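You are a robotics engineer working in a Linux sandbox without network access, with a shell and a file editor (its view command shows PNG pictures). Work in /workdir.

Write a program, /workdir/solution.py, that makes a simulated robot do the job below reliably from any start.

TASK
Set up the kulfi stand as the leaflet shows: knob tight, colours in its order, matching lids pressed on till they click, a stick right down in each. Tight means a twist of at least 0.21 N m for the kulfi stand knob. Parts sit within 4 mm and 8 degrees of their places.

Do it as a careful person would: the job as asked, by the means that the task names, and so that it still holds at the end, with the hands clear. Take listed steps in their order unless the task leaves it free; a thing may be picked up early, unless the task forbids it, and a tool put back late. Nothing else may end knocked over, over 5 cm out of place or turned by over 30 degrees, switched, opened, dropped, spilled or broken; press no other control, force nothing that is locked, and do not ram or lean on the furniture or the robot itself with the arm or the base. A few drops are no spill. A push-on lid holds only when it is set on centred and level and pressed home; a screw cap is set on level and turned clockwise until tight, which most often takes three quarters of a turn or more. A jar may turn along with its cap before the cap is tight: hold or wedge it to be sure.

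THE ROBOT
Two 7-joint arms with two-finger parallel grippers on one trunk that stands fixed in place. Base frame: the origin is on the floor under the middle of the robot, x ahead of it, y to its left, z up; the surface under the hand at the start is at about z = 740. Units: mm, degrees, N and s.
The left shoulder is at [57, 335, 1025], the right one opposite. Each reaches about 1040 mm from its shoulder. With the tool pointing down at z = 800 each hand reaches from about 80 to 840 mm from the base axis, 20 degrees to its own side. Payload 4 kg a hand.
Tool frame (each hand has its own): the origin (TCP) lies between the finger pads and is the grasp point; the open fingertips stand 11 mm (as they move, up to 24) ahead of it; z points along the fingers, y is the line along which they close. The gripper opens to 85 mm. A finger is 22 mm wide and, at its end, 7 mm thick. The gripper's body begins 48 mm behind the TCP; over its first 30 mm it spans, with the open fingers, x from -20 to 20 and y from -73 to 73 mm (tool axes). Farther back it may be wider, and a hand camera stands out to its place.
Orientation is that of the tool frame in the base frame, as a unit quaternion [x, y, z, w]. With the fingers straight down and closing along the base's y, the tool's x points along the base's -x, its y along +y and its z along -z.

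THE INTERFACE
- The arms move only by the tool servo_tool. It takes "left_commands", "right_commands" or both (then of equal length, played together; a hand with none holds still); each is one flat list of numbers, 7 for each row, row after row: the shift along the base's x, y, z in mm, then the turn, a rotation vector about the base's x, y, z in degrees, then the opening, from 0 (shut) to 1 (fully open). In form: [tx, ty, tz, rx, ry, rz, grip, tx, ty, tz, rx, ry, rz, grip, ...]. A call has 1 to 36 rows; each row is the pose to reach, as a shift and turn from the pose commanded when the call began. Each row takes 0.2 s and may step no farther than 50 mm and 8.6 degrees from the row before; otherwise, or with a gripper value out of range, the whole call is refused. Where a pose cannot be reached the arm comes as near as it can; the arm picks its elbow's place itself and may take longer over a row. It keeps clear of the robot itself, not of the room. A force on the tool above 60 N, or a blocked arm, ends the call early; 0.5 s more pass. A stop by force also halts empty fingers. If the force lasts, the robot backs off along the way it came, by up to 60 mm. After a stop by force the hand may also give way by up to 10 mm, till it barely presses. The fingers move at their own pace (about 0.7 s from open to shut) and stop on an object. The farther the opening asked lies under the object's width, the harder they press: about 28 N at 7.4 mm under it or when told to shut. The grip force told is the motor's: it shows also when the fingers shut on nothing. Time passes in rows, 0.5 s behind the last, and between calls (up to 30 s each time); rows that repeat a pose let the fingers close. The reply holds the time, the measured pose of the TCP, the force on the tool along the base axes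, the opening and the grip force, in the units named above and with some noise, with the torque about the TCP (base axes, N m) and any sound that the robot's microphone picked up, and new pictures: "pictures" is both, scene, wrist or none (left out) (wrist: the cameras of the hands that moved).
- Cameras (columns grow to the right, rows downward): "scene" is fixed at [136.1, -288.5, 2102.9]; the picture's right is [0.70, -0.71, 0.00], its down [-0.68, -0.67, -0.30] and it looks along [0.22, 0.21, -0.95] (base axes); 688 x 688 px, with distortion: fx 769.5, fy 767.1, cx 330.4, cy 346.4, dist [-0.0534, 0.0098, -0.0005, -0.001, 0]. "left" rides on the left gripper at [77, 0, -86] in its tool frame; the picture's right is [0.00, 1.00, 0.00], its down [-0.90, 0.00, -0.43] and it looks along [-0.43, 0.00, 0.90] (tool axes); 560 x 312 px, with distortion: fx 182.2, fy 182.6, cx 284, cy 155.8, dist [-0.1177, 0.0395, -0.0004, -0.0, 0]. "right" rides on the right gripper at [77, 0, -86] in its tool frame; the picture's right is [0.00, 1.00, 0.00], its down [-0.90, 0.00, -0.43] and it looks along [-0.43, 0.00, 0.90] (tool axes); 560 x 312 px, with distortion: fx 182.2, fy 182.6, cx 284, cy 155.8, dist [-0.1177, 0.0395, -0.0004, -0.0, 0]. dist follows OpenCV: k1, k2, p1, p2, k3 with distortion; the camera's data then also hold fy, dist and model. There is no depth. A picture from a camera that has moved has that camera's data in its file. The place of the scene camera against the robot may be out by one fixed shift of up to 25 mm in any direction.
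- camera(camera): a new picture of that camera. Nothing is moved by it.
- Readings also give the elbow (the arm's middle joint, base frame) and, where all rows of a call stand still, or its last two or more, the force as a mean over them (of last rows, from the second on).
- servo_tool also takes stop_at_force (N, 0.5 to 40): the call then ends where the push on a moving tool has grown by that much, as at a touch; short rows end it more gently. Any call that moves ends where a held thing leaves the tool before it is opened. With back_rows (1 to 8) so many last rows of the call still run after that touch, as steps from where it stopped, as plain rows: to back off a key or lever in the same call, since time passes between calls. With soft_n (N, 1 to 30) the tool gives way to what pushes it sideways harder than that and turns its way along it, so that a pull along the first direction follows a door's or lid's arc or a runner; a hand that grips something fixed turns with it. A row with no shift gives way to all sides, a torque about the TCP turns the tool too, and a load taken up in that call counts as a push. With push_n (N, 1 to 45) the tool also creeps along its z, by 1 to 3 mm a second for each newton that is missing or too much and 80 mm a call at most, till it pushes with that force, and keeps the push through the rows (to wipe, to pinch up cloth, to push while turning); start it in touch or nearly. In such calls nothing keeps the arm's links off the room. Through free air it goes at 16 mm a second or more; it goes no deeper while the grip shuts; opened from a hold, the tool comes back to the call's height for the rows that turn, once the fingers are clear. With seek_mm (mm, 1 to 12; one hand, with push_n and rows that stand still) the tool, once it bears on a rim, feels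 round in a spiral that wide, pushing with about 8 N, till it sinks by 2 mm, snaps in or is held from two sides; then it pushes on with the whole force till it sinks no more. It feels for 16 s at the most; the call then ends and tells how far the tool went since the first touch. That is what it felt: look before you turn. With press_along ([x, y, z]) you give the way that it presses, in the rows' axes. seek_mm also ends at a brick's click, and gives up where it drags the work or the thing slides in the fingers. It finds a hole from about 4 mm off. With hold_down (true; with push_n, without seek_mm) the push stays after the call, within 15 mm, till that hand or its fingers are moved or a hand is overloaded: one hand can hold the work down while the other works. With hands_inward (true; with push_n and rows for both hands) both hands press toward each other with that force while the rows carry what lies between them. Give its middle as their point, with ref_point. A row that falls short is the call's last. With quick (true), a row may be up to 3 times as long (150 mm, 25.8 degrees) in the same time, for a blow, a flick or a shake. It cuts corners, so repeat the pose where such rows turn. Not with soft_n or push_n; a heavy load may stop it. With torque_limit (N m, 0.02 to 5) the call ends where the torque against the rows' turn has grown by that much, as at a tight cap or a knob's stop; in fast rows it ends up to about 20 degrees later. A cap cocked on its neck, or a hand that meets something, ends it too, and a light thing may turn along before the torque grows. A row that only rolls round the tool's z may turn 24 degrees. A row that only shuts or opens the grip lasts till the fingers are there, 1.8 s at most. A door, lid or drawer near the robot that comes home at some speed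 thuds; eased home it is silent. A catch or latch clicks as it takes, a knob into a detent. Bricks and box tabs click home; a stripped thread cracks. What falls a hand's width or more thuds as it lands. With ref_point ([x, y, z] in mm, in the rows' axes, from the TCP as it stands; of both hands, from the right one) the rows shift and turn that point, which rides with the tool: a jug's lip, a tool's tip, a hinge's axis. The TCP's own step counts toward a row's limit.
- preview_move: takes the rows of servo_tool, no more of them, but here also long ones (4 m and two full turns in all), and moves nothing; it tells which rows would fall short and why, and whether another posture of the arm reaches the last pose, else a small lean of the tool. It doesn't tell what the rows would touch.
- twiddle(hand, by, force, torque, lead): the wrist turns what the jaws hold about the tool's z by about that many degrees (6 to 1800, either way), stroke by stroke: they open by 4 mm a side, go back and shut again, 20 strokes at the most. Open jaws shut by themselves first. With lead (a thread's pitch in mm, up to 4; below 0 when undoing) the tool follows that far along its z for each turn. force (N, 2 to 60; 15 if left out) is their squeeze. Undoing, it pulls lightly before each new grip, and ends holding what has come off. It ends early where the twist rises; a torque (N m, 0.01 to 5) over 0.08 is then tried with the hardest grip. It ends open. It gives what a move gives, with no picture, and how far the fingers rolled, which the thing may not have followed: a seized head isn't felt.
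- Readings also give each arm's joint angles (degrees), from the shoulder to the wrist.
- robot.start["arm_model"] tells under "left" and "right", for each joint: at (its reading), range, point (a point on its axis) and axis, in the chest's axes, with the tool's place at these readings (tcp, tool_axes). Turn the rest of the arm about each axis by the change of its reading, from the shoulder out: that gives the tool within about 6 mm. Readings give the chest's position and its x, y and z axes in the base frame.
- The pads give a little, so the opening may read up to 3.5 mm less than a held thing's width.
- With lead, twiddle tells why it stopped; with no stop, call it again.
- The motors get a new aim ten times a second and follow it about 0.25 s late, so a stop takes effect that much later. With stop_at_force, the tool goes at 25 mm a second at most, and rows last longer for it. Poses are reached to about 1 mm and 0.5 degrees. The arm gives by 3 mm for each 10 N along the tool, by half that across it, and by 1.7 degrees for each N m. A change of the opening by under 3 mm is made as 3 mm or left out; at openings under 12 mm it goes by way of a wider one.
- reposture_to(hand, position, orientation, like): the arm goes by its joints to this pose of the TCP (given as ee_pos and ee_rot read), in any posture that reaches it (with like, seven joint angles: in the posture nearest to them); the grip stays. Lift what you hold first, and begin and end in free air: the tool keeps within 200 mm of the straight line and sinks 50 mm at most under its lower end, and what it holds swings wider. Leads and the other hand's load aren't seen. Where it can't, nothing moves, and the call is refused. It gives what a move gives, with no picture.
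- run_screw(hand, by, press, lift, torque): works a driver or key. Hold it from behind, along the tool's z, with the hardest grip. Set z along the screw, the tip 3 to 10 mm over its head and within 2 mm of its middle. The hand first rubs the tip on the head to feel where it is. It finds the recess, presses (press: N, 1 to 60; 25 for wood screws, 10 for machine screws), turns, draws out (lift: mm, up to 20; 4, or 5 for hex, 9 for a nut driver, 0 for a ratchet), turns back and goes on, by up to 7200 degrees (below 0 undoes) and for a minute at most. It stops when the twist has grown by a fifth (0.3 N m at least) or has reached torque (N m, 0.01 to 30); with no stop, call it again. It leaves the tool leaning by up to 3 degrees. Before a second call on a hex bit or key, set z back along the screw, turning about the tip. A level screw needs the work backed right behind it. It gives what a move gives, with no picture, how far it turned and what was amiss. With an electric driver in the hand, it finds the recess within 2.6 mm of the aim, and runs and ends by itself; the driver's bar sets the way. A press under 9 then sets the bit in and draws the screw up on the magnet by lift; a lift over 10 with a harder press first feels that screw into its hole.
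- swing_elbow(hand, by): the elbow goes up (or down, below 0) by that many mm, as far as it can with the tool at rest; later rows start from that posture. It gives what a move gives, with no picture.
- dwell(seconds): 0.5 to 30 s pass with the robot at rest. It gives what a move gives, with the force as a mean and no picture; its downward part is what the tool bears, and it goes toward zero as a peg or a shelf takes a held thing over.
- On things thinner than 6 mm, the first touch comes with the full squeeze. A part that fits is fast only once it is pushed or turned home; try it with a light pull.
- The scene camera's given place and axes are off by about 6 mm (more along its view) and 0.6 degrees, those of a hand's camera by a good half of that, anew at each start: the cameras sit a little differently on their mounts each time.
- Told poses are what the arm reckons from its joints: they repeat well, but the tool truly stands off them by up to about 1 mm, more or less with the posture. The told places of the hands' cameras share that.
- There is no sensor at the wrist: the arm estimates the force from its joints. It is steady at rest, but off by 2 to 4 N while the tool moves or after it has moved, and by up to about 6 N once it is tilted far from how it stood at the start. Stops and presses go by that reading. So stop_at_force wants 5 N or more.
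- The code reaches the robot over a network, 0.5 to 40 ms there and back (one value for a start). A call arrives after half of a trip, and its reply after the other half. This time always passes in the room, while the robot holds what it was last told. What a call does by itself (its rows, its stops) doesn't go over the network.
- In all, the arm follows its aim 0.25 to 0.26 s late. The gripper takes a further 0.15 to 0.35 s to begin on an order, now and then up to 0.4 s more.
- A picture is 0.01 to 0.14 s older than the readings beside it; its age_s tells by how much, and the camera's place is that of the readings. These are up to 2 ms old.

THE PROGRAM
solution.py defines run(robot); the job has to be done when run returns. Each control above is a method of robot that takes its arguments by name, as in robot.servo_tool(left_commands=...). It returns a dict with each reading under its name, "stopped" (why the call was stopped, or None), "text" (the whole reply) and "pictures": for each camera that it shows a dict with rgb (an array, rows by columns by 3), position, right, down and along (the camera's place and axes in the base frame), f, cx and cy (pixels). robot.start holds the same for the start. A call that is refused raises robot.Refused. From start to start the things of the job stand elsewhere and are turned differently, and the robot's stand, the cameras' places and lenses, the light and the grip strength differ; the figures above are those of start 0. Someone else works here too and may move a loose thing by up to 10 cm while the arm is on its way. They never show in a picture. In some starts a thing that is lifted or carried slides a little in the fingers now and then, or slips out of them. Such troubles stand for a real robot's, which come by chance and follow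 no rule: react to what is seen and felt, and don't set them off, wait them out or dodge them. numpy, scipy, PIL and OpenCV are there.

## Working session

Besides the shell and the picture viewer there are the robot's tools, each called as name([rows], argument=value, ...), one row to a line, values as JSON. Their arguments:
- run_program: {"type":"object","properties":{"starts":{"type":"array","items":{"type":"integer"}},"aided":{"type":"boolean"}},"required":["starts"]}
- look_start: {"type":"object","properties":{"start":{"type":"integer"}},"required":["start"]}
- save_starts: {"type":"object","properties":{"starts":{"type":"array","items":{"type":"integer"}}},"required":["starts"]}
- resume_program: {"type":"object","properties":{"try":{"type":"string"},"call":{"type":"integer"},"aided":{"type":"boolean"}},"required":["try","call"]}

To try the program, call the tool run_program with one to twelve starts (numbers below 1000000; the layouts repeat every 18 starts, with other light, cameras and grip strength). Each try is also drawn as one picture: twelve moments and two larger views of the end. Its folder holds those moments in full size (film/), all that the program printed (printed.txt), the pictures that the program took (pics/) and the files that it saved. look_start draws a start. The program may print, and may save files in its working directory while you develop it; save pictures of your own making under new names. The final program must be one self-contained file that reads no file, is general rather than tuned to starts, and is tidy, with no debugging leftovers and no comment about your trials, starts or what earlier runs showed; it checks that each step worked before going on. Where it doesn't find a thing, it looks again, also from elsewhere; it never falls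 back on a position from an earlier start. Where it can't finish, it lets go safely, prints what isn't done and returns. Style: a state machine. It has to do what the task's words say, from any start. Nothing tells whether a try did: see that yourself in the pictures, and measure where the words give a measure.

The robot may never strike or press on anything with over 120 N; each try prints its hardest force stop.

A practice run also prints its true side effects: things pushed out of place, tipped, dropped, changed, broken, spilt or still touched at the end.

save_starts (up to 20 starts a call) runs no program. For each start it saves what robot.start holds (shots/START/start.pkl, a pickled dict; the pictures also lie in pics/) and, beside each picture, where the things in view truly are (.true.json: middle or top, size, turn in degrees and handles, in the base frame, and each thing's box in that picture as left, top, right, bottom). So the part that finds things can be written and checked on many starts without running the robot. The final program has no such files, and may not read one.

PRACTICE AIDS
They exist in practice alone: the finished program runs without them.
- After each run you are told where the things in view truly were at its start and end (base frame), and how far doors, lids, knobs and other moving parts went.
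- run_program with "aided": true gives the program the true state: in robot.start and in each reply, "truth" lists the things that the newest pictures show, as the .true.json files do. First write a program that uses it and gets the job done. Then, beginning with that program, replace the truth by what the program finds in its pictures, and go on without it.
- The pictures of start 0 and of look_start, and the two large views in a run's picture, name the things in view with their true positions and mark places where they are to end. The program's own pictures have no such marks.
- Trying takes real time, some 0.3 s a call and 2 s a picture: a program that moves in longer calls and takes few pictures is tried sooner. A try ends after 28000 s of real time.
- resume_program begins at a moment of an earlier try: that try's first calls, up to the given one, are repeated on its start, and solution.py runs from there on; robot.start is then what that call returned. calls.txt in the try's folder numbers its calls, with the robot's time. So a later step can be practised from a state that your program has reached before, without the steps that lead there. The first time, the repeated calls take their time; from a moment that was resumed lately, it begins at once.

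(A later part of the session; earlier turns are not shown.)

```bash
cd /workdir/dev; ls; cat p1.py
```

```text
base.py
build.py
c1.py
c2.py
c3.py
c4.py
c5.py
c6.py
cal1.py
cases.pkl
data.py
devtail.py
e1.py
e2.py
e3.py
e4.py
e5.py
e6.py
e7.py
e8.py
ev.py
ev2.py
ev3.py
fixL6.npy
fixR6.npy
held.py
lg.py
m1.py
m2.py
mont.py
p1.py
p2.py
p3.py
rp.py
sol.py
t1.py
t2.py
tv.py
vis0.py
x1.py
"""Sets up the kulfi stand as its leaflet shows.

A state machine runs through the leaflet's steps: plate, knob, moulds, lids, sticks. Each part is
found afresh just before it is taken, is measured in the fingers, and is checked once it is set.
Lengths are in mm, angles in degrees, forces in N, torques in N m.
"""
import itertools
import math
from collections import Counter
from dataclasses import dataclass, replace
from enum import Enum, auto

import cv2
import numpy as np
from scipy.spatial.transform import Rotation

# ---------------------------------------------------------------------------------------------
# The parts


@dataclass(frozen=True)
class Kind:
    name: str
    profile: tuple      # circles (height over the foot, radius) that span the shape
    width: float = 0    # between the pads
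    pinch: float = 0    # height over the foot at which the pads take it
    bite: float = 0     # how far the fingertips reach past that height
    lean: float = 0     # how far the hand may lean with it
    entry: float = 0    # height of its foot over the table where it may first touch the stand
    seat: float = 0     # the same once it is set

    @property
    def height(self):
        return self.profile[-1][0]

    @property
    def radius(self):
        return max(radius for _, radius in self.profile)


STAND = Kind('stand', ((8, 87.6),))
PLATE = Kind('plate', ((4, 87.9),), width=28.3, pinch=12, bite=4.5, lean=15, entry=81, seat=52)
KNOB = Kind('knob', ((8, 15.7), (26, 15.7)), width=31.4, pinch=18, bite=8, entry=81, seat=68)
MOULD = Kind('mould', ((0, 13), (85, 21)), width=42, pinch=82, bite=17, lean=25, entry=56, seat=8)
LID = Kind('lid', ((0, 24.4), (11, 24.2)), width=48.8, pinch=7, bite=4.5, lean=20, entry=93, seat=83)
STICK = Kind('stick', ((0, 2.7), (130, 2.7)), width=5.6, pinch=118, bite=12, lean=30, entry=102, seat=24)

TABLE = 740.0
UP = np.array([0.0, 0.0, 1.0])
UPRIGHT = Rotation.identity()
HOLE_CIRCLE, HOLE_RADIUS = 62.0, 18.3
RACK_LENGTH, RACK_WIDTH, RACK_TOP, RACK_PITCH = 240.0, 50.0, TABLE + 40, 40.0

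# Hue range, and the weights of red, green and blue that bring out an edge against grey or white.
TINTS = {'pink': ((-45, 6), (1, -1, 0)),
         'green': ((62, 170), (-1, 1, 0)),
         'yellow': ((29, 58), (0.5, 0.5, -1)),
         'wood': ((6, 29), (1, -0.3, -0.7))}
COLOURS = ('pink', 'green', 'yellow')
TABLE_GREY = 110


def bearing(angle):
    """Level unit vectors at these angles."""
    angle = np.radians(angle)
    return np.stack([np.cos(angle), np.sin(angle), np.zeros_like(angle)], axis=-1)


def wrap(angle, period=360.0):
    return (angle + period / 2) % period - period / 2


def yawed(angle):
    return Rotation.from_euler('z', angle, degrees=True)


def hull_points(profile, count=60):
    ring = bearing(np.arange(count) * 360 / count)
    return np.vstack([height * UP + radius * ring for height, radius in profile])


def tip_reach(opening):
    """How far the fingertips stand ahead of the TCP."""
    return math.sqrt(57.15 ** 2 - (opening / 2 - 4.925) ** 2) - 32.045


def finger_thickness(behind_tip):
    return np.interp(behind_tip, (0, 30, 55), (7.5, 9, 31))


# ---------------------------------------------------------------------------------------------
# Seeing


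class Camera:
    """A camera's mount on its carrier (a tool, or the base), and the correction found for it."""

    def __init__(self, picture, origin=np.zeros(3), turn=UPRIGHT):
        axes = np.column_stack([picture['right'], picture['down'], picture['along']])
        self.place = turn.inv().apply(np.array(picture['position']) - origin)
        self.axes = turn.inv() * Rotation.from_matrix(axes)
        self.correct(np.zeros(6))

    def correct(self, correction):
        self.correction = correction
        self.true_place = self.place + correction[:3]
        self.true_axes = (Rotation.from_rotvec(correction[3:], degrees=True) * self.axes).as_matrix()


class View:
    """One picture, with the geometry to project the room into it."""

    def __init__(self, picture, camera, origin=np.zeros(3), turn=UPRIGHT, opening=None):
        self.camera, self.origin, self.turn, self.opening = camera, origin, turn.as_matrix(), opening
        self.focal = np.array([picture['f'], picture.get('fy', picture['f'])])
        self.centre = np.array([picture['cx'], picture['cy']])
        self.distortion = picture.get('dist', (0, 0, 0, 0, 0))
        self.rgb = self.balance(np.asarray(picture['rgb'], np.float32))
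        self.size = np.array(self.rgb.shape[1::-1])
        self.hidden = np.zeros(self.rgb.shape[:2], np.uint8)
        self.cache = {}

    @staticmethod
    def balance(rgb):
        """Scales the channels so that the commonest dull colour, the table's, is a middle grey."""
        pixels = cv2.blur(rgb, (5, 5))[::4, ::4].reshape(-1, 3)
        top, low = pixels.max(1), pixels.min(1)
        dull = pixels[(top > 50) & (top < 190) & (top - low < 0.3 * top)]
        if len(dull) < 200:
            return rgb
        level = np.median(dull.mean(1))
        cast = np.median(dull / dull.mean(1, keepdims=True), axis=0)
        return (rgb / cast * (TABLE_GREY / level)).astype(np.float32)

    @property
    def eye(self):
        return self.origin + self.turn @ self.camera.true_place

    def project(self, points):
        local = (points - self.eye) @ (self.turn @ self.camera.true_axes)
        depth = np.maximum(local[..., 2], 1.0)
        x, y = np.clip(local[..., 0] / depth, -3, 3), np.clip(local[..., 1] / depth, -3, 3)
        k1, k2, p1, p2, k3 = self.distortion
        r2 = x * x + y * y
        radial = 1 + r2 * (k1 + r2 * (k2 + r2 * k3))
        bent = np.stack([x * radial + 2 * p1 * x * y + p2 * (r2 + 2 * x * x),
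                         y * radial + p1 * (r2 + 2 * y * y) + 2 * p2 * x * y], axis=-1)
        return bent * self.focal + self.centre

    def onto_level(self, pixels, height):
        """Where the rays of these pixels meet a level plane."""
        matrix = np.array([[self.focal[0], 0, self.centre[0]], [0, self.focal[1], self.centre[1]], [0, 0, 1]])
        flat = cv2.undistortPointsIter(np.asarray(pixels, float).reshape(-1, 1, 2), matrix,
                                       np.array(self.distortion, float), None, None, (3, 30, 1e-8))[:, 0]
        rays = np.c_[flat, np.ones(len(flat))] @ (self.turn @ self.camera.true_axes).T
        return self.eye + rays * ((height - self.eye[2]) / np.minimum(rays[:, 2], -1e-3))[:, None]

    def hide(self, points):
        """Marks the part of the picture that a convex body covers."""
        outline = cv2.convexHull(np.round(self.project(points)).astype(np.int32))
        cv2.fillConvexPoly(self.hidden, outline, 1)
        cv2.polylines(self.hidden, [outline], True, 1, 4)

    def sees(self, points):
        """Whether the points lie in the picture, and neither in a hidden part nor behind the gripper."""
        pixels = self.project(points)
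        seen = ((pixels > 2) & (pixels < self.size - 3)).all(-1)
        seen &= sample(self.hidden, pixels, cv2.INTER_NEAREST) == 0
        if self.opening is None:
            return seen
        eye = self.camera.true_place
        rays = (points - self.origin) @ self.turn - eye
        for face in (12, -12):
            share = (face - eye[0]) / np.minimum(rays[..., 0], -1e-3)
            across = np.abs(eye[1] + share * rays[..., 1]) - self.opening / 2
            behind = tip_reach(self.opening) - eye[2] - share * rays[..., 2]
            finger = (behind > -2) & (across > -2) & (across < finger_thickness(behind) + 4)
            seen &= ~((share < 1) & (finger | (behind > 55)))
        return seen

    def likeness(self, look):
        """An image that is about 1 or more on things of this look, and about 0 on the table."""
        if ('likeness', look) not in self.cache:
            if look in TINTS:
                hue, saturation, value = cv2.split(cv2.cvtColor(cv2.GaussianBlur(self.rgb, (0, 0), 0.7),
                                                                cv2.COLOR_RGB2HSV))
                first, last = TINTS[look][0]
                inside = (last - first) / 2 - np.abs(wrap(hue - (first + last) / 2))
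                dull = 0.2 if look == 'yellow' else 0.1
                image = (np.clip(inside / 6 + 0.5, 0, 1) * np.clip((saturation - dull) / 0.2, 0, 1)
                         * np.clip((value - 15) / 15, 0, 1))
            else:
                image = np.log((self.rgb.mean(2) + 10) / (TABLE_GREY + 10)) / (0.3 if look == 'light' else -0.3)
            self.cache['likeness', look] = image.astype(np.float32)
        return self.cache['likeness', look]

    def edge_image(self, look):
        weights = TINTS[look][1] if look in TINTS else np.full(3, 1 / 3 if look == 'light' else -1 / 3)
        return self.rgb @ np.array(weights, np.float32)


def sample(image, pixels, method=cv2.INTER_LINEAR):
    flat = pixels.reshape(-1, 2).astype(np.float32)
    padded = np.vstack([flat, np.zeros((-len(flat) % 1024 or 1024, 2), np.float32)]).reshape(-1, 1024, 2)
    values = cv2.remap(image, padded, None, method, borderMode=cv2.BORDER_REPLICATE)
    return values.ravel()[:len(flat)].reshape(pixels.shape[:-1])


def outline_match(view, profile, look, feet):
    """For each place, the shares of an upright thing's outline that are borne out and that are in view."""
    heights, radii = np.array(profile, float).T
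    ring = bearing(np.arange(24) * 15.0)
    drop = np.maximum(view.eye[2] - feet[:, None, None, 2] - heights, 1.0)
    outermost = ((((feet - view.eye) @ ring.T)[..., None] + radii) / drop).argmax(-1)
    centres = feet[:, None] + heights[outermost][..., None] * UP
    pixel = np.linalg.norm(feet - view.eye, axis=1)[:, None, None] / view.focal[0]
    band, radius = np.maximum(1.3 * pixel, 2.0), radii[outermost][..., None]
    image = view.likeness(look)
    inner = np.maximum(*(sample(image, view.project(centres + (radius - share * band) * ring)) for share in (0.4, 1)))
    outer = sample(image, view.project(centres + (radius + 1.3 * band) * ring))
    if look == 'dark':
        outer = np.maximum(outer, -outer - 1)
    seen = view.sees(centres + radius * ring)
    return np.array([(np.clip(inner - outer, -1, 1) * seen).mean(1), seen.mean(1)])


def grid(centre, half_x, half_y, step):
    xs, ys = np.meshgrid(np.arange(-half_x, half_x + 1e-6, step), np.arange(-half_y, half_y + 1e-6, step))
    return centre + np.stack([xs.ravel(), ys.ravel(), np.zeros(xs.size)], axis=1)


def search(views, profile, look, feet, count=1):
    """The places that the views agree on, as (match, foot), the best first."""
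    def match(places):
        borne_out, in_view = sum(outline_match(view, profile, look, places) for view in views)
        return borne_out / np.maximum(in_view, 0.5 + 0.25 * len(views))

    height, radius = profile[-1]
    if look in TINTS:
        probes = feet[:, None] + height * UP + 0.7 * radius * bearing(np.arange(4) * 90.0)
        votes = sum(sample(view.likeness(look), view.project(probes)).mean(1) > 0.3 for view in views)
        feet = feet[votes >= (len(views) + 2) // 3]
    found = []
    matches = match(feet) if len(feet) else np.zeros(0)
    while len(feet) and len(found) < count + 2:
        nearby = grid(feet[matches.argmax()], 4, 4, 1)
        fine = match(nearby)
        found.append((fine.max(), nearby[fine.argmax()]))
        apart = np.linalg.norm(feet - found[-1][1], axis=1) > 1.6 * radius
        feet, matches = feet[apart], matches[apart]
    return sorted(found, key=lambda entry: -entry[0])[:count]


def find_edges(view, points, look, reach):
    """Along the outline of the points' hull: (outline points, edge pixels, outward normals, count in view)."""
    pixels = view.project(points)
    corners = cv2.convexHull(pixels.astype(np.float32), returnPoints=False)[:, 0]
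    corners = np.r_[corners, corners[0]]
    sides = np.diff(pixels[corners], axis=0)
    lengths = np.linalg.norm(sides, axis=1) + 1e-9
    run = np.r_[0, np.cumsum(lengths)]
    stations = np.arange(0.5, run[-1], max(1.5, run[-1] / 150))
    side = np.searchsorted(run, stations) - 1
    share = ((stations - run[side]) / lengths[side])[:, None]
    on = points[corners[side]] * (1 - share) + points[corners[side + 1]] * share
    at = view.project(on)
    normals = sides[side][:, ::-1] * (1, -1) / lengths[side][:, None]
    normals *= np.sign(((at - pixels.mean(0)) * normals).sum(1))[:, None]
    steps = np.arange(-reach - 1, reach + 1.01, 0.25)
    across = sample(view.edge_image(look), at[:, None] + steps[:, None] * normals[:, None], cv2.INTER_CUBIC)
    fall = across[:, :-8] - across[:, 8:]
    best = fall.argmax(1)
    seen = view.sees(on)
    good = seen & (best > 0) & (best < fall.shape[1] - 1) & (fall.max(1) > 10)
    rows, best = np.flatnonzero(good), best[good]
    before, peak, after = (fall[rows, best + k] for k in (-1, 0, 1))
    offsets = steps[4:][best] + 0.125 * (before - after) / (before - 2 * peak + after - 1e-6)
    return on[good], at[good] + offsets[:, None] * normals[good], normals[good], seen.sum()


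def solve(misfit, values, spreads, tolerance):
    """Robust least squares on a misfit in pixels; each value is held to zero by its spread."""
    free = np.flatnonzero(spreads)
    stiffness = 1 / spreads[free] ** 2
    for _ in range(6):
        residual = misfit(values)
        slopes = np.column_stack([(misfit(values + 0.01 * np.eye(len(values))[k]) - residual) / 0.01 for k in free])
        weighted = slopes.T / (1 + (residual / tolerance) ** 2)
        values = values.copy()
        values[free] -= np.linalg.solve(weighted @ slopes + np.diag(stiffness),
                                        weighted @ residual + stiffness * values[free])
    return values, misfit(values)


@dataclass
class Fit:
    place: np.ndarray
    turn: Rotation
    support: float      # share of the outline in view that lies on an edge
    growth: float       # pixels by which the outline looks wider than the model


def fit_outline(views, points, look, place, turn=UPRIGHT, shift=(20, 20, 0), tilt=(0, 0, 0), reach=4.0,
                frame=UPRIGHT, camera=None):
    """Lays a convex body on the edges in the views.

    shift and tilt tell how freely it moves along and about the frame's axes. A camera that is
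    named has its mount corrected along with it.
    """
    spreads = np.r_[shift, tilt, 0.4, (4, 4, 4, 0.45, 0.45, 0.45) if camera else np.zeros(6)]
    values = np.r_[np.zeros(7), camera.correction if camera else np.zeros(6)]

    def pose(trial):
        if camera:
            camera.correct(trial[7:])
        return place + frame.apply(trial[:3]), Rotation.from_rotvec(frame.apply(trial[3:6]), degrees=True) * turn

    def misfit(trial):
        at, turned = pose(trial)
        return np.concatenate([((view.project(at + body @ turned.as_matrix().T) - pixels) * normals).sum(1) + trial[6]
                               for view, body, pixels, normals in edges])

    for span in (reach, max(reach / 2, 2.0), 2.0):
        at, turned = pose(values)
        edges, in_view = [], 0
        for view in views:
            on, pixels, normals, count = find_edges(view, at + turned.apply(points), look, span)
            edges.append((view, (on - at) @ turned.as_matrix(), pixels, normals))
            in_view += count
        if sum(len(entry[1]) for entry in edges) < 12:
            return Fit(place, turn, 0.0, 0.0)
        values, residual = solve(misfit, values, spreads, span / 4)
    return Fit(*pose(values), np.sum(np.abs(residual) < 0.8) / in_view, values[6])


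def pattern_yaw(views, centre, circles):
    """The turn, within a sixth of a circle, of six like rings (height, radius) round the centre."""
    yaws = np.arange(0, 60, 0.5)
    ring = bearing(np.arange(24) * 15.0)
    middles = centre * (1, 1, 0) + HOLE_CIRCLE * bearing(yaws[:, None, None] + 60 * np.arange(6)[:, None])
    strength = np.zeros(len(yaws))
    for view, (height, radius) in itertools.product(views, circles):
        band = 0.8 * np.linalg.norm(centre - view.eye) / view.focal[0]
        inner, outer = (sample(view.likeness('light'), view.project(middles + height * UP + (radius + side) * ring))
                        for side in (-band, band))
        seen = view.sees(middles + height * UP + radius * ring)
        strength += (np.tanh(np.abs(inner - outer) * 1.5) * seen).sum((1, 2)) / np.maximum(seen.sum((1, 2)), 24)
    offsets = wrap(yaws - yaws[strength.argmax()], 60)
    weights = np.maximum(strength - 0.3 * strength.max() - 0.7 * np.median(strength), 0) * (np.abs(offsets) < 8) + 1e-9
    return yaws[strength.argmax()] + offsets @ weights / weights.sum()


def find_discs(views, feet):
    """The stand and the plate, told apart by the plate's holes: {kind: foot}."""
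    ring = HOLE_CIRCLE * bearing(np.arange(72) * 5.0) + 5 * UP
    discs = {}
    for match, foot in search(views, STAND.profile, 'light', feet, count=2):
        if match < 0.5:
            continue
        light = np.concatenate([sample(view.likeness('light'), view.project(foot + ring))[view.sees(foot + ring)]
                                - sample(view.likeness('light'), view.project(foot + ring * (1.37, 1.37, 1))).mean()
                                for view in views])
        discs.setdefault(PLATE if np.mean(light < -1) > 0.33 else STAND, foot)
    return discs


def align(view, seen_at, true_at):
    """Corrects a fixed camera so that what it saw at some places falls on their true places."""
    pixels = view.project(np.array(seen_at))

    def misfit(correction):
        view.camera.correct(correction)
        return (view.project(np.array(true_at)) - pixels).ravel() * 3

    solve(misfit, view.camera.correction, np.array([20, 20, 15, 0.5, 0.5, 0.5]), 100)


RACK_FACE = np.array([(x * RACK_LENGTH / 2, y * RACK_WIDTH / 2, 0) for x in (-1, 1) for y in (-1, 1)])


def find_rack(views, centre):
    """The top face of the stick rack, as a Fit; None if it is not seen."""
    step, half = 3, 690
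    places = grid(centre * (1, 1, 0) + RACK_TOP * UP, half, half, step)
    seen = [view.sees(places) for view in views]
    lit = [view.likeness('wood') * np.clip(view.likeness('light') + 1.7, 0, 1) for view in views]
    wood = sum(sample(image, view.project(places)) * mask for view, image, mask in zip(views, lit, seen))
    wood = (wood / np.maximum(sum(seen), 1)).reshape(2 * half // step + 1, -1).astype(np.float32)
    patch = grid(np.zeros(3), 150, 150, step)
    best = (0.0, None, None)
    for yaw in range(0, 180, 4):
        beyond = (np.abs(yawed(-yaw).apply(patch)[:, :2]) - (RACK_LENGTH / 2, RACK_WIDTH / 2)).max(1)
        face, border = beyond < 0, (beyond > 0) & (beyond < 20)
        kernel = (face / face.sum() - border / border.sum()).reshape(101, 101).astype(np.float32)
        match = cv2.filter2D(wood, -1, kernel, borderType=cv2.BORDER_CONSTANT)
        best = max(best, (float(match.max()), int(match.argmax()), yaw), key=lambda entry: entry[0])
    if best[0] < 0.35:
        return None
    return fit_outline(views, RACK_FACE, 'wood', places[best[1]], yawed(best[2]), tilt=(0, 0, 5), reach=5)


def read_leaflet(view):
    """The colours of the leaflet's view from above, clockwise from the far left; None if not legible."""
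    spots = []
    for colour in COLOURS:
        _, _, stats, middles = cv2.connectedComponentsWithStats((view.likeness(colour) > 0.6).astype(np.uint8))
        spots += [(colour, middle, area) for (_, _, width, height, area), middle in zip(stats[1:], middles[1:])
                  if 15 < area < 900 and area > 0.5 * width * height]
    if len(spots) < 6:
        return None
    places = view.onto_level([middle for _, middle, _ in spots], TABLE)[:, :2]
    areas = np.array([area for _, _, area in spots])
    best = (0.12, None)
    for first, second in itertools.permutations(range(len(spots)), 2):
        side = places[second] - places[first]
        if not 12 < np.linalg.norm(side) < 48:
            continue
        for third in np.flatnonzero(np.linalg.norm(places - places[second], axis=1) < 48):
            next_side = places[third] - places[second]
            size = side[1] * next_side[0] - side[0] * next_side[1]
            if size < 0.5 * np.linalg.norm(side) * np.linalg.norm(next_side) + 1:
                continue
            corners = places[first] + np.cumsum([0 * side, side, next_side, next_side - side, -side, -next_side], axis=0)
            distances = np.linalg.norm(corners[:, None] - places, axis=2)
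            ring = distances.argmin(1)
            error = distances.min(1).mean() / math.sqrt(size)
            if error < best[0] and areas[ring].max() < 2.5 * areas[ring].min():
                best = (error, ring)
    if best[1] is None:
        return None
    ring = best[1]
    offsets = places[ring] - places[ring].mean(0)
    rightmost = np.argmin(offsets[:, 1] / np.linalg.norm(offsets, axis=1))
    order = tuple(spots[k][0] for k in np.roll(ring, 2 - rightmost))
    return order if all(order.count(colour) == 2 for colour in COLOURS) else None
```

```bash
cd /workdir/dev; cat p2.py; cat devtail.py; cat build.py
```

```text
def find_tip(view, pinch, tip):
    """The pixel at which a held stick ends against the bare table; None if it is not seen."""
    start, end = view.project(np.array([pinch + 0.3 * (tip - pinch), tip]))
    length = np.linalg.norm(end - start)
    along = (end - start) / length
    across = along[::-1] * (1, -1)
    runs, sides = np.arange(0, length + 40, 0.25), np.arange(-20, 20.1, 0.25)
    strip = sample(view.edge_image('wood'), start + runs[:, None, None] * along + sides[:, None] * across, cv2.INTER_CUBIC)
    ridge = cv2.GaussianBlur(strip - np.median(strip, axis=1, keepdims=True), (0, 0), sigmaX=3, sigmaY=1)
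    column, track = ridge[0].argmax(), []
    for row in ridge:
        first = max(column - 2, 0)
        column = first + row[first:column + 3].argmax()
        track.append(column)
    strength = ridge[np.arange(len(runs)), track]
    faded = np.flatnonzero(strength < 0.3 * np.median(strength[:40]))
    if np.median(strength[:40]) < 8 or not len(faded) or faded[0] < 40:
        return None
    shaft = slice(faded[0] - 36, faded[0] - 14)
    last = np.flatnonzero(strength[:faded[0] + 1] > 0.5 * np.median(strength[shaft]))[-1]
    return start + runs[last] * along + sides[track[shaft]].mean() * across


# ---------------------------------------------------------------------------------------------
# Moving

FULL_OPENING = 85.0
UPPER_ARM, FOREARM, WRIST_TO_TCP = 420.0, 315.0, 310.0
HEADINGS = np.arange(-220.0, 221.0, 10.0)
OVER_ALL = TABLE + 112      # clear of every part but the sticks
GIVE = 0.75                 # mm of command for each newton of push


class Trouble(Exception):
    """A step did not work as it should."""


def attitude(heading, lean):
    """The tool pointing down, with its camera toward the heading and its fingers leaning that way."""
    return yawed(heading) * Rotation.from_euler('y', -lean, degrees=True) * Rotation.from_quat([1, 0, 0, 0])


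@dataclass(frozen=True)
class Pose:
    place: np.ndarray
    heading: float
    lean: float = 0.0

    @property
    def turn(self):
        return attitude(self.heading, self.lean)

    def raised(self, rise):
        return replace(self, place=self.place + rise * UP)

    def at_least(self, height):
        return self.raised(max(height - self.place[2], 0))

    def toward(self, goal, share):
        return Pose(self.place + share * (goal.place - self.place), self.heading + share * (goal.heading - self.heading),
                    self.lean + share * (goal.lean - self.lean))


def steps_between(start, goal, stride):
    """Poses from start to goal, one a row, with short steps at both ends."""
    rows = max(np.linalg.norm(goal.place - start.place) / stride,
               math.hypot(goal.heading - start.heading, goal.lean - start.lean) / 7.8)
    for count in itertools.count(1):
        steps = np.minimum(np.minimum(np.arange(1, count + 1), np.arange(count, 0, -1)) / 2.5, 1)
        if steps.sum() >= rows:
            return [start.toward(goal, share) for share in np.cumsum(steps) / steps.sum()]


def gripper_points(opening):
    """Points on the fingers, the body and the camera, in the tool frame."""
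    fingers = [(x, side * (opening / 2 + share * finger_thickness(behind)), tip_reach(opening) - behind)
               for x in (-11, 0, 11) for side in (-1, 1) for share in (0, 1) for behind in (0, 15, 30, 42, 55)]
    body = [(x, y, -48) for x in (-20, 0, 20) for y in np.linspace(-73, 73, 13)]
    camera = [(x, y, -72) for x in range(30, 101, 14) for y in (-24, -8, 8, 24)]
    return np.array(fingers + body + camera)


def clearance(points, posts):
    """The least gap between each set of points and upright posts (x, y, radius, top)."""
    sideways = np.linalg.norm(points[..., None, :2] - posts[:, :2], axis=-1) - posts[:, 2]
    return np.maximum(sideways, points[..., None, 2] - posts[:, 3]).min((-1, -2))


class Hand:
    """One arm, with its gripper and its camera."""

    def __init__(self, robot, name):
        self.robot, self.name, self.side = robot, name, 1 if name == 'left' else -1
        self.reply = robot.start
        self.shoulder = np.add(robot.start['chest position'], robot.start['arm_model'][name]['point'][1])
        self.rest = Pose(np.array([380.0, 560.0 * self.side, 1020.0]), 30.0 * self.side)
        self.camera = Camera(robot.start['pictures'][name], self.place, self.turn)
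        self.opening = FULL_OPENING

    def reading(self, key):
        return np.array(self.reply[f'{self.name}_{key}'], float)

    @property
    def place(self):
        return self.reading('ee_pos')

    @property
    def turn(self):
        return Rotation.from_quat(self.reading('ee_rot'))

    @property
    def width(self):
        return float(self.reading('gripper_width'))

    @property
    def twist(self):
        """The torque against a clockwise turn."""
        return float(self.reading('moment')[2])

    @property
    def pose(self):
        heading, pitch, _ = (self.turn * attitude(0, 0).inv()).as_euler('ZYX', degrees=True)
        ahead = self.azimuth(self.place)
        return Pose(self.place, ahead + wrap(heading - ahead), -pitch)

    def azimuth(self, place):
        return np.degrees(np.arctan2(place[..., 1] - self.shoulder[1], place[..., 0] - self.shoulder[0]))

    def strain(self, places, axes):
        """How hard it is to reach these places with the fingers along these axes; 0 is easy, 10 too hard."""
        wrists = places - WRIST_TO_TCP * axes - self.shoulder
        span = np.linalg.norm(wrists, axis=-1)
        bend = np.arccos(np.clip((span ** 2 + FOREARM ** 2 - UPPER_ARM ** 2) / (2 * span * FOREARM), -1, 1))
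        outward = (axes * bearing(self.azimuth(wrists + self.shoulder))).sum(-1)
        flex = np.degrees(np.arcsin(wrists[..., 2] / span) - bend - np.arctan2(axes[..., 2], outward))
        return 10 * np.maximum.reduce([(span - 660) / 65, (310 - span) / 55, (30 - flex) / 18, 0 * span]) ** 2

    def send(self, rows, **options):
        """Plays rows of shift, turn and opening, all in mm and degrees."""
        rows = np.array(rows, float)
        self.opening = rows[-1, 6]
        rows[:, 6] = np.clip(rows[:, 6] / FULL_OPENING, 0, 1)
        self.reply = self.robot.servo_tool(**{f'{self.name}_commands': rows.ravel().tolist()}, **options)
        return self.reply

    def follow(self, *goals, opening=None, stride=45.0, **options):
        """Goes through the poses in straight lines, and comes to rest; tells whether nothing stopped it."""
        opening = self.opening if opening is None else opening
        path = [self.pose]
        for goal in goals:
            path += steps_between(path[-1], goal, stride) + [goal]
        start, place, turn = path.pop(0), self.place, self.turn
        while path:
            chunk = list(itertools.takewhile(lambda pose: abs(pose.heading - start.heading) < 160, path[:36]))
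            self.send([[*(pose.place - place), *(pose.turn * turn.inv()).as_rotvec(degrees=True), opening]
                       for pose in chunk], **options)
            if self.reply['stopped']:
                return False
            start, path = chunk[-1], path[len(chunk):]
            place, turn = start.place, start.turn
        return True

    def feel_down(self, goal, slack=0.0, force=8.0, stride=5.0):
        """Lowers the tool till it meets something twice, or is within slack of the goal; gives the height left."""
        for _ in range(5):
            before = self.place[2]
            if self.follow(goal, stride=stride, stop_at_force=force):
                break
            if before - self.place[2] < 1.5 or self.place[2] - goal.place[2] < slack:
                break
        return self.place[2] - goal.place[2]

    def press(self, force):
        """Pushes down with about this force, and eases off again; tells whether something clicked."""
        depths = GIVE * force * np.array([0.4, 0.7, 0.9, 1, 1, 1, 0.5, 0])
        self.send([[0, 0, -depth, 0, 0, 0, self.opening] for depth in depths])
        return 'snap' in str(self.reply.get('heard'))

    def grip(self, opening):
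        self.send([[0, 0, 0, 0, 0, 0, opening]])

    def view(self):
        picture = self.robot.camera(camera=self.name)['pictures'][self.name]
        return View(picture, self.camera, self.place, self.turn, self.width)

    def unfold(self):
        """Takes the resting pose with the elbow up and the wrist joints in mid-range."""
        self.reply = self.robot.reposture_to(hand=self.name, position=self.rest.place.tolist(),
                                             orientation=self.rest.turn.as_quat().tolist(),
                                             like=[-30 * self.side, 20, 0, 95, 0, 70, 0])


import pickle, time, traceback, io, base64
np.set_printoptions(precision=2, suppress=True, linewidth=250)
LOG, NOTES, CLOCK = [], [], [0.0, 0]


def note(*a):
    NOTES.append('%6.1f #%d ' % tuple(CLOCK) + ' '.join('%.2f' % x if isinstance(x, (float, np.floating)) else str(x) for x in a))


SNAPS = {}
KINDS = {k.name: k for k in (STAND, PLATE, KNOB, MOULD, LID, STICK)}


class Pk(pickle.Pickler):
    def persistent_id(s, o):
        if isinstance(o, Logged): return 'robot'
        if isinstance(o, Kind): return o.name
        if isinstance(o, type) and globals().get(o.__name__) is o and o.__module__ == __name__: return 'class ' + o.__name__


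def snapshot(job, state):
    note('STATE', state.name, len(job.done))
    f = io.BytesIO(); Pk(f).dump((job.__dict__, state.name)); SNAPS[CLOCK[1]] = f.getvalue()


def resume(job, state):
    if not globals().get('SNAP'): return state
    class Up(pickle.Unpickler):
        def persistent_load(s, k):
            return job.robot if k == 'robot' else globals()[k[6:]] if k.startswith('class ') else KINDS[k]
    d, name = Up(io.BytesIO(base64.b64decode(SNAP))).load()
    job.__dict__.update(d)
    return State[name]


class Logged:
    def __init__(s, robot):
        s.robot, s.start, s.Refused = robot, robot.start, robot.Refused
        LOG.append(('start', {}, s.strip(robot.start)))

    def strip(s, r):
        r = dict(r)
        r['pictures'] = {c: {k: v for k, v in p.items() if k != 'rgb'} for c, p in (r.get('pictures') or {}).items()}
        return r

    def __getattr__(s, name):
        def call(**kw):
            CLOCK[1] += 1
            try:
                r = getattr(s.robot, name)(**kw)
            except s.Refused as e:
                LOG.append((name, kw, str(e))); note('REFUSED', e); raise
            LOG.append((name, kw, s.strip(r)))
            CLOCK[0] = r.get('time', CLOCK[0])
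            odd = {k: v for k, v in r.items() if not k.startswith(('left_', 'right_', 'chest', 'pictures', 'text', 'time', 'stopped', 'truth')) and 'joints allow' not in k}
            if odd: note('  !', str(odd)[:200])
            if r.get('stopped') and 'as much as was asked' not in r['stopped'] and 'amount asked' not in r['stopped']: note('  STOP', r['stopped'][:200])
            return r
        return call


def run(robot):
    shown = print
    def both(*a):
        note('PRINT', *a); shown('%.0f' % CLOCK[0], *a)
    globals()['print'] = both
    try:
        Job(Logged(robot)).run()
    except Exception:
        note(traceback.format_exc()); shown(traceback.format_exc()[-700:])
    finally:
        globals()['print'] = shown
        if not globals().get('REPLAYING'):
            pickle.dump((LOG, SNAPS), open('log.pkl', 'wb'))
            open('notes.txt', 'w').write('\n'.join(NOTES) + '\n')
import sys,re,pickle,base64
src=''.join(open('/workdir/dev/'+f).read() for f in ('p1.py','p2.py','p3.py'))
if len(sys.argv)>1 and sys.argv[1]=='final':
    src=''.join(l for l in src.splitlines(True) if not l.rstrip().endswith('# DEV'))
else:
    src+=open('/workdir/dev/devtail.py').read()
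    open('/workdir/dev/sol.py','w').write(src)
    if len(sys.argv)>2:
        LOG,SN=pickle.load(open('/workdir/runs/%s/log.pkl'%sys.argv[1],'rb'))
        src+='\nSNAP = %r\nCLOCK[1] = %s\n'%(base64.b64encode(SN[int(sys.argv[2])]).decode(),sys.argv[2])
    if len(sys.argv)>3: src+=open(sys.argv[3]).read()
open('/workdir/solution.py','w').write(src)
print(len(src.splitlines()),'lines')
```

```bash
cd /workdir/dev; sed -n 1,330p p3.py
```

```text
# ---------------------------------------------------------------------------------------------
# The job

SLOTS = range(6)            # the stand's holes, clockwise from the far left
STEPS = [(PLATE, None), (KNOB, None)] + [(kind, slot) for kind in (MOULD, LID, STICK) for slot in SLOTS]
BUILT_STAND = ((8, 87.6), (56, 87.9))
BUILT_MOULD = ((48, 17.5), (85, 21))
THREAD_PITCH, THREAD_START = 1.25, 75.0
TIGHT = 0.3                 # over what is asked, as the reading is coarse
PATIENCE = 4


class State(Enum):
    UNFOLD = auto()
    SURVEY = auto()
    PLATE = auto()
    KNOB = auto()
    MOULDS = auto()
    LIDS = auto()
    STICKS = auto()
    INSPECT = auto()
    RECOVER = auto()
    DONE = auto()
    GIVE_UP = auto()


STATE_FOR = {PLATE: State.PLATE, KNOB: State.KNOB, MOULD: State.MOULDS, LID: State.LIDS, STICK: State.STICKS}


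@dataclass(eq=False)
class Thing:
    kind: Kind
    look: str
    foot: np.ndarray
    yaw: float = 0.0


@dataclass
class Hold:
    """How a thing sits in the fingers: its foot and its turn in the tool frame."""
    thing: Thing
    foot: np.ndarray
    turn: Rotation

    @property
    def lean(self):
        axis = self.turn.apply(UP)
        return math.degrees(math.atan2(axis[0], -axis[2]))

    @property
    def points(self):
        return self.foot + self.turn.apply(hull_points(self.thing.kind.profile, 24))

    def pose_for(self, foot, heading):
        """The tool's pose at which the thing stands upright on this foot."""
        return Pose(foot - attitude(heading, self.lean).apply(self.foot), heading, self.lean)


def planned_hold(thing, lean):
    kind, upright = thing.kind, attitude(0, lean).inv()
    pinch = tip_reach(kind.width) - kind.bite + 11 * abs(math.tan(math.radians(lean)))
    return Hold(thing, pinch * UP - upright.apply(kind.pinch * UP), upright)


class Job:
    def __init__(self, robot):
        self.robot = robot
        self.hands = [Hand(robot, 'right'), Hand(robot, 'left')]
        self.hand = self.hands[0]
        self.scene_camera = Camera(robot.start['pictures']['scene'])
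        self.stand = self.rack = self.order = self.hold = None
        self.stand_for = {}
        self.loose = []
        self.done = set()
        self.troubles = Counter()

    def run(self):
        actions = {State.UNFOLD: self.unfold, State.SURVEY: self.survey, State.PLATE: self.set_plate, State.KNOB: self.set_knob,
                   State.MOULDS: self.set_mould, State.LIDS: self.set_lid, State.STICKS: self.set_stick,
                   State.INSPECT: self.inspect, State.RECOVER: self.recover}
        state = State.UNFOLD
        state = resume(self, state)  # DEV
        while state in actions:
            snapshot(self, state)  # DEV
            try:
                state = actions[state]() or self.next_state()
            except (Trouble, self.robot.Refused) as trouble:
                print(f'{state.name.lower()}: {trouble}')
                self.troubles[len(self.done)] += 1
                state = State.RECOVER if self.troubles[len(self.done)] <= PATIENCE else State.GIVE_UP
        self.finish()

    def next_state(self):
        return next((STATE_FOR[step[0]] for step in STEPS if step not in self.done), State.INSPECT)

    # What stands where

    def seat(self, kind, slot=None):
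        """Where the foot of a part belongs."""
        offset = 0 if slot is None else HOLE_CIRCLE * bearing(self.stand.yaw - 60 * slot)
        return self.stand.foot + offset + kind.seat * UP

    def posts(self, without=None, slot='none'):
        """Everything that stands, as upright posts, but for one loose thing and what is in one slot."""
        posts = [(thing.foot, max(thing.kind.radius, 7), thing.kind.height) for thing in self.loose if thing is not without]
        posts += [(self.seat(*step), max(step[0].radius, 7), step[0].height) for step in self.done
                  if step[1] != slot or step[0] is PLATE]
        if self.stand:
            posts.append((self.stand.foot, STAND.radius, STAND.height))
            if slot is not None:
                posts.append((self.stand.foot, 10, PLATE.entry))
        if self.rack:
            posts += [(hole, 0.64 * RACK_WIDTH, RACK_TOP - hole[2]) for hole in self.rack_holes()]
        return np.array([(*foot[:2], radius, foot[2] + height) for foot, radius, height in posts] or [(0, 0, 0, 0)])

    def rack_holes(self):
        return [self.rack.place + self.rack.turn.apply([(k - 2.5) * RACK_PITCH, 0, -32]) for k in range(6)]

    def free_feet(self, feet, thing):
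        """Those of the places at which the thing would not stand in something else."""
        posts = self.posts(without=thing)
        gaps = np.linalg.norm(feet[:, None, :2] - posts[:, :2], axis=-1) - posts[:, 2]
        return feet[gaps.min(1) > 0.6 * min(thing.kind.radius, 25)]

    # Looking

    def view(self):
        """A picture from the working hand, in which what it holds is marked as hiding."""
        view = self.hand.view()
        if self.hold:
            view.hide(self.hand.place + self.hand.turn.apply(self.hold.points))
        return view

    def vantage(self, point, like, distance):
        """A pose, turned as another, from which the camera sees the point clear of the fingers."""
        sight = np.array([-0.07, 0, 1]) * distance + self.hand.camera.place
        return replace(like, place=point - like.turn.apply(sight))

    def locate(self, thing, view, reach):
        """Finds a loose thing anew within reach of where it was; tells whether it is there."""
        feet = self.free_feet(grid(thing.foot, reach, reach, 4), thing)
        for match, foot in search([view], thing.kind.profile, thing.look, feet, count=2):
            fit = fit_outline([view], hull_points(thing.kind.profile), thing.look, foot)
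            note('locate', thing.kind.name, thing.look, reach, 'match', match, 'sup', fit.support, 'g', fit.growth, 'moved', fit.place - thing.foot, 'at', fit.place)  # DEV
            if match > 0.45 and fit.support > 0.6 and abs(fit.growth) < 1.2:
                thing.foot = fit.place
                if thing.kind is PLATE:
                    thing.yaw = pattern_yaw([view], fit.place, ((TABLE + PLATE.height, HOLE_RADIUS),))
                return True
        return False

    def locate_rack(self, view):
        """Finds the rack anew, and the sticks with it; tells whether it is in view."""
        holes = self.rack_holes()
        rack = fit_outline([view], RACK_FACE, 'wood', self.rack.place, self.rack.turn, tilt=(0, 0, 5), reach=5)
        note('rack', rack.support, rack.place - self.rack.place, (rack.turn * self.rack.turn.inv()).as_rotvec(degrees=True)[2])  # DEV
        if rack.support < 0.55:
            rack = find_rack([view], self.rack.place)
            if not rack or rack.support < 0.55:
                return False
            if (rack.turn * self.rack.turn.inv()).magnitude() > math.pi / 2:
                rack.turn = yawed(180) * rack.turn
        self.rack = rack
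        for stick in (thing for thing in self.loose if thing.kind is STICK):
            stick.foot = self.rack_holes()[np.linalg.norm(holes - stick.foot, axis=1).argmin()]
        return True

    def locate_stand(self, view):
        """Finds the stand anew; gives how far it has moved."""
        profile = BUILT_STAND if (PLATE, None) in self.done else STAND.profile
        for kind, slot in self.done - {(PLATE, None)}:
            view.hide(self.seat(kind, slot) + hull_points(kind.profile if kind is not MOULD else BUILT_MOULD, 24))
        fit = fit_outline([view], hull_points(profile), 'light', self.stand.foot)
        note('stand', fit.support, fit.growth, fit.place - self.stand.foot, fit.place)  # DEV
        if fit.support < 0.55:
            _, foot = search([view], profile, 'light', grid(self.stand.foot, 120, 120, 4))[0]
            fit = fit_outline([view], hull_points(profile), 'light', foot)
            note('stand wide', fit.support, fit.growth, fit.place - self.stand.foot, fit.place)  # DEV
            if fit.support < 0.4:
                raise Trouble('the stand is not in sight')
        moved, self.stand.foot = np.linalg.norm(fit.place - self.stand.foot), fit.place
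        if any((MOULD, slot) not in self.done for slot in SLOTS):
            rings = ((TABLE + 56, HOLE_RADIUS),) if profile is BUILT_STAND else ((TABLE + 10, 15.5), (TABLE + 10, 18))
            self.stand.yaw += wrap(pattern_yaw([view], fit.place, rings) - self.stand.yaw, 60)
            note('stand yaw', self.stand.yaw)  # DEV
        return moved

    def locate_built(self, kind, slot, view):
        """The foot of the mould or lid in a slot, as the picture shows it; None if it is not there."""
        profile, colour = BUILT_MOULD if kind is MOULD else kind.profile, self.order[slot]
        for match, foot in search([view], profile, colour, grid(self.seat(kind, slot), 8, 8, 4)):
            fit = fit_outline([view], hull_points(profile), colour, foot)
            note('built', kind.name, slot, 'match', match, 'sup', fit.support, 'g', fit.growth, 'off', fit.place - self.seat(kind, slot), fit.place)  # DEV
            if fit.support > 0.55 and abs(fit.growth) < 1.2:
                return fit.place
        return None

    def take_stock(self, views):
        """Lists the loose parts that the steps still to do will need."""
        feet = grid(self.stand.foot * (1, 0, 1) - (40, 0, 0), 280, 560, 4)
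        needed = Counter((kind, {PLATE: 'light', KNOB: 'dark'}.get(kind) or self.order[slot])
                         for kind, slot in STEPS if (kind, slot) not in self.done and kind is not STICK)
        self.loose = [thing for thing in self.loose if thing.kind is STICK]
        if not self.rack:
            self.rack = find_rack(views, self.stand.foot)
            if not self.rack:
                raise Trouble('the stick rack is not in sight')
            self.loose = [Thing(STICK, 'wood', hole) for hole in self.rack_holes()]
        for kind, look in sorted(needed, key=lambda entry: (PLATE, MOULD, LID, KNOB).index(entry[0])):
            free = self.free_feet(feet, Thing(kind, look, None))
            found = search(views, kind.profile, look, free, count=needed[kind, look])
            note('stock', kind.name, look, [(round(m, 2), p[:2].round()) for m, p in found])  # DEV
            self.loose += [Thing(kind, look, foot) for match, foot in found if match > 0.35]

    # Getting about

    def use(self, hand):
        if hand is not self.hand:
            self.travel(self.hand.rest)
            self.hand = hand

    def clear_height(self, start, goal, opening):
        """The lowest height of the TCP at which the hand and its load pass over everything."""
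        body = gripper_points(max(opening, self.hand.width))
        body = np.vstack([body, self.hold.points]) if self.hold else body
        poses = [start.toward(goal, share) for share in np.linspace(0, 1, 41)]
        points = np.vstack([pose.place * (1, 1, 0) + pose.turn.apply(body) for pose in poses])
        posts = self.posts()
        near = np.linalg.norm(points[:, None, :2] - posts[:, :2], axis=-1) < posts[:, 2] + 15
        return (np.maximum((near * (posts[:, 3] + 10)).max(1), OVER_ALL) - points[:, 2]).max()

    def travel(self, goal, opening=None):
        """Rises, goes across and comes down to the goal, but no lower than all is clear."""
        hand, start = self.hand, self.hand.pose
        opening = hand.opening if opening is None else opening
        height = self.clear_height(start, goal, opening)
        way = [start.at_least(height)] if start.place[2] < height - 2 else []
        way.append(goal.at_least(height))
        goal = goal.at_least(self.clear_height(goal, goal, opening))
        if goal.place[2] < height - 2:
            way.append(goal)
        arrived = hand.follow(*way, opening=opening, stride=35 if self.hold else 45)
        self.check_hold()
        if not arrived:
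            raise Trouble('the hand was stopped on its way')

    def awkwardness(self, hand, hold, foot, opening, posts):
        """For each heading, how awkward it is to have the held thing on this foot, and to lift it from there."""
        turns = attitude(HEADINGS[:, None], hold.lean).as_matrix()
        places = foot - turns @ hold.foot
        posts = posts[np.linalg.norm(posts[:, :2] - foot[:2], axis=1) < posts[:, 2] + 160]
        posts = np.vstack([posts, np.zeros(4)])
        gaps = clearance(places[:, None] + gripper_points(opening) @ turns.transpose(0, 2, 1), posts)
        lifted = places + (OVER_ALL + (50 if hold.thing.kind is STICK else 0) - foot[2]) * UP
        twist = np.abs(HEADINGS - hand.azimuth(foot))
        return (np.maximum(hand.strain(places, turns[..., 2]), hand.strain(lifted, turns[..., 2]))
                + 10 * np.maximum(1 - gaps / 14, 0) ** 2 + (twist / 130) ** 2 + 100 * (twist > 135))

    def plan(self, things, slot):
        """The easiest way to bring one of the things to its seat: (hand, hold, heading at the pick)."""
        options = []
        for thing, hand in itertools.product(things, self.hands):
            kind = thing.kind
            for lean in np.arange(-min(kind.lean, 20), kind.lean + 1, 5):
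                hold = planned_hold(thing, lean)
                pick = self.awkwardness(hand, hold, thing.foot, kind.width + 14, self.posts(without=thing))
                drop = self.awkwardness(hand, hold, self.seat(kind, slot), kind.width + 9, self.posts(thing, slot))
                swing = np.abs(HEADINGS[:, None] - HEADINGS) / (5 if kind is PLATE else 200)
                costs = pick + (drop + swing).min(1) + (lean / 15) ** 2 + 0.8 * (hand is not self.hand)
                options.append((costs.min(), hand, hold, HEADINGS[costs.argmin()]))
        if not options:
            raise Trouble('the part is not in sight')
        best = min(options, key=lambda option: option[0])
        note('plan', best[2].thing.kind.name, slot, 'cost', best[0], best[1].name, 'lean', best[2].lean, 'heading', best[3], 'from', best[2].thing.foot)  # DEV
        return best[1:]

    def easiest_heading(self, slot):
        kind = self.hold.thing.kind
        costs = self.awkwardness(self.hand, self.hold, self.seat(kind, slot), kind.width + 9, self.posts(slot=slot))
        note('heading', costs.min(), HEADINGS[(costs + np.abs(HEADINGS - self.hand.pose.heading) / 200).argmin()])  # DEV
        return HEADINGS[(costs + np.abs(HEADINGS - self.hand.pose.heading) / 200).argmin()]

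    # Taking and giving

    def look_again(self, thing, reach):
        """Finds the thing, and those round it, in a new picture; gives the farthest that one has moved."""
        view = self.view()
        before = {other: other.foot for other in self.loose}
        if thing.kind is STICK:
            found = self.locate_rack(view)
        else:
            found = self.locate(thing, view, 8) or self.locate(thing, view, reach)
        for other in self.loose:
            if other is not thing and other.kind is not STICK and np.linalg.norm(other.foot - thing.foot) < 220:
                borne_out, in_view = outline_match(view, other.kind.profile, other.look, other.foot[None])[:, 0]
                if in_view > 0.7 and borne_out < 0.2:
                    self.locate(other, view, reach)
        return max(np.linalg.norm(other.foot - foot) for other, foot in before.items()) if found else math.inf

    def fetch(self, kind, look, slot=None):
        """Takes a loose part that suits the slot."""
        for _ in range(PATIENCE):
            things = [thing for thing in self.loose if (thing.kind, thing.look) == (kind, look)]
            if kind is STICK:
                things = sorted(things, key=lambda stick: np.linalg.norm(stick.foot - self.stand.foot))[:1]
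            hand, hold, heading = self.plan(things, slot)
            thing, poise = hold.thing, kind.bite + 22
            self.use(hand)
            self.travel(hold.pose_for(thing.foot, heading).raised(poise), max(kind.width + 14, 24))
            moved = self.look_again(thing, 120)
            if moved == math.inf:
                self.travel(self.vantage(thing.foot, hand.pose, 330))
                if self.look_again(thing, 160) == math.inf:
                    raise Trouble(f'the {kind.name} is not where it was')
            if moved > 10:
                continue
            if hand.place[2] - hold.pose_for(thing.foot, heading).place[2] > poise + 15:
                hand.follow(hold.pose_for(thing.foot, heading).raised(poise))
                if 6 < self.look_again(thing, 120) < math.inf:
                    continue
            if self.grasp(hold, heading):
                return
        raise Trouble(f'the {kind.name} could not be taken')

    def grasp(self, hold, heading):
        """Lowers the fingers round the thing and shuts them; tells whether they have it."""
        hand, thing, opening = self.hand, hold.thing, self.hand.opening
        goal = hold.pose_for(thing.foot, heading)
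```

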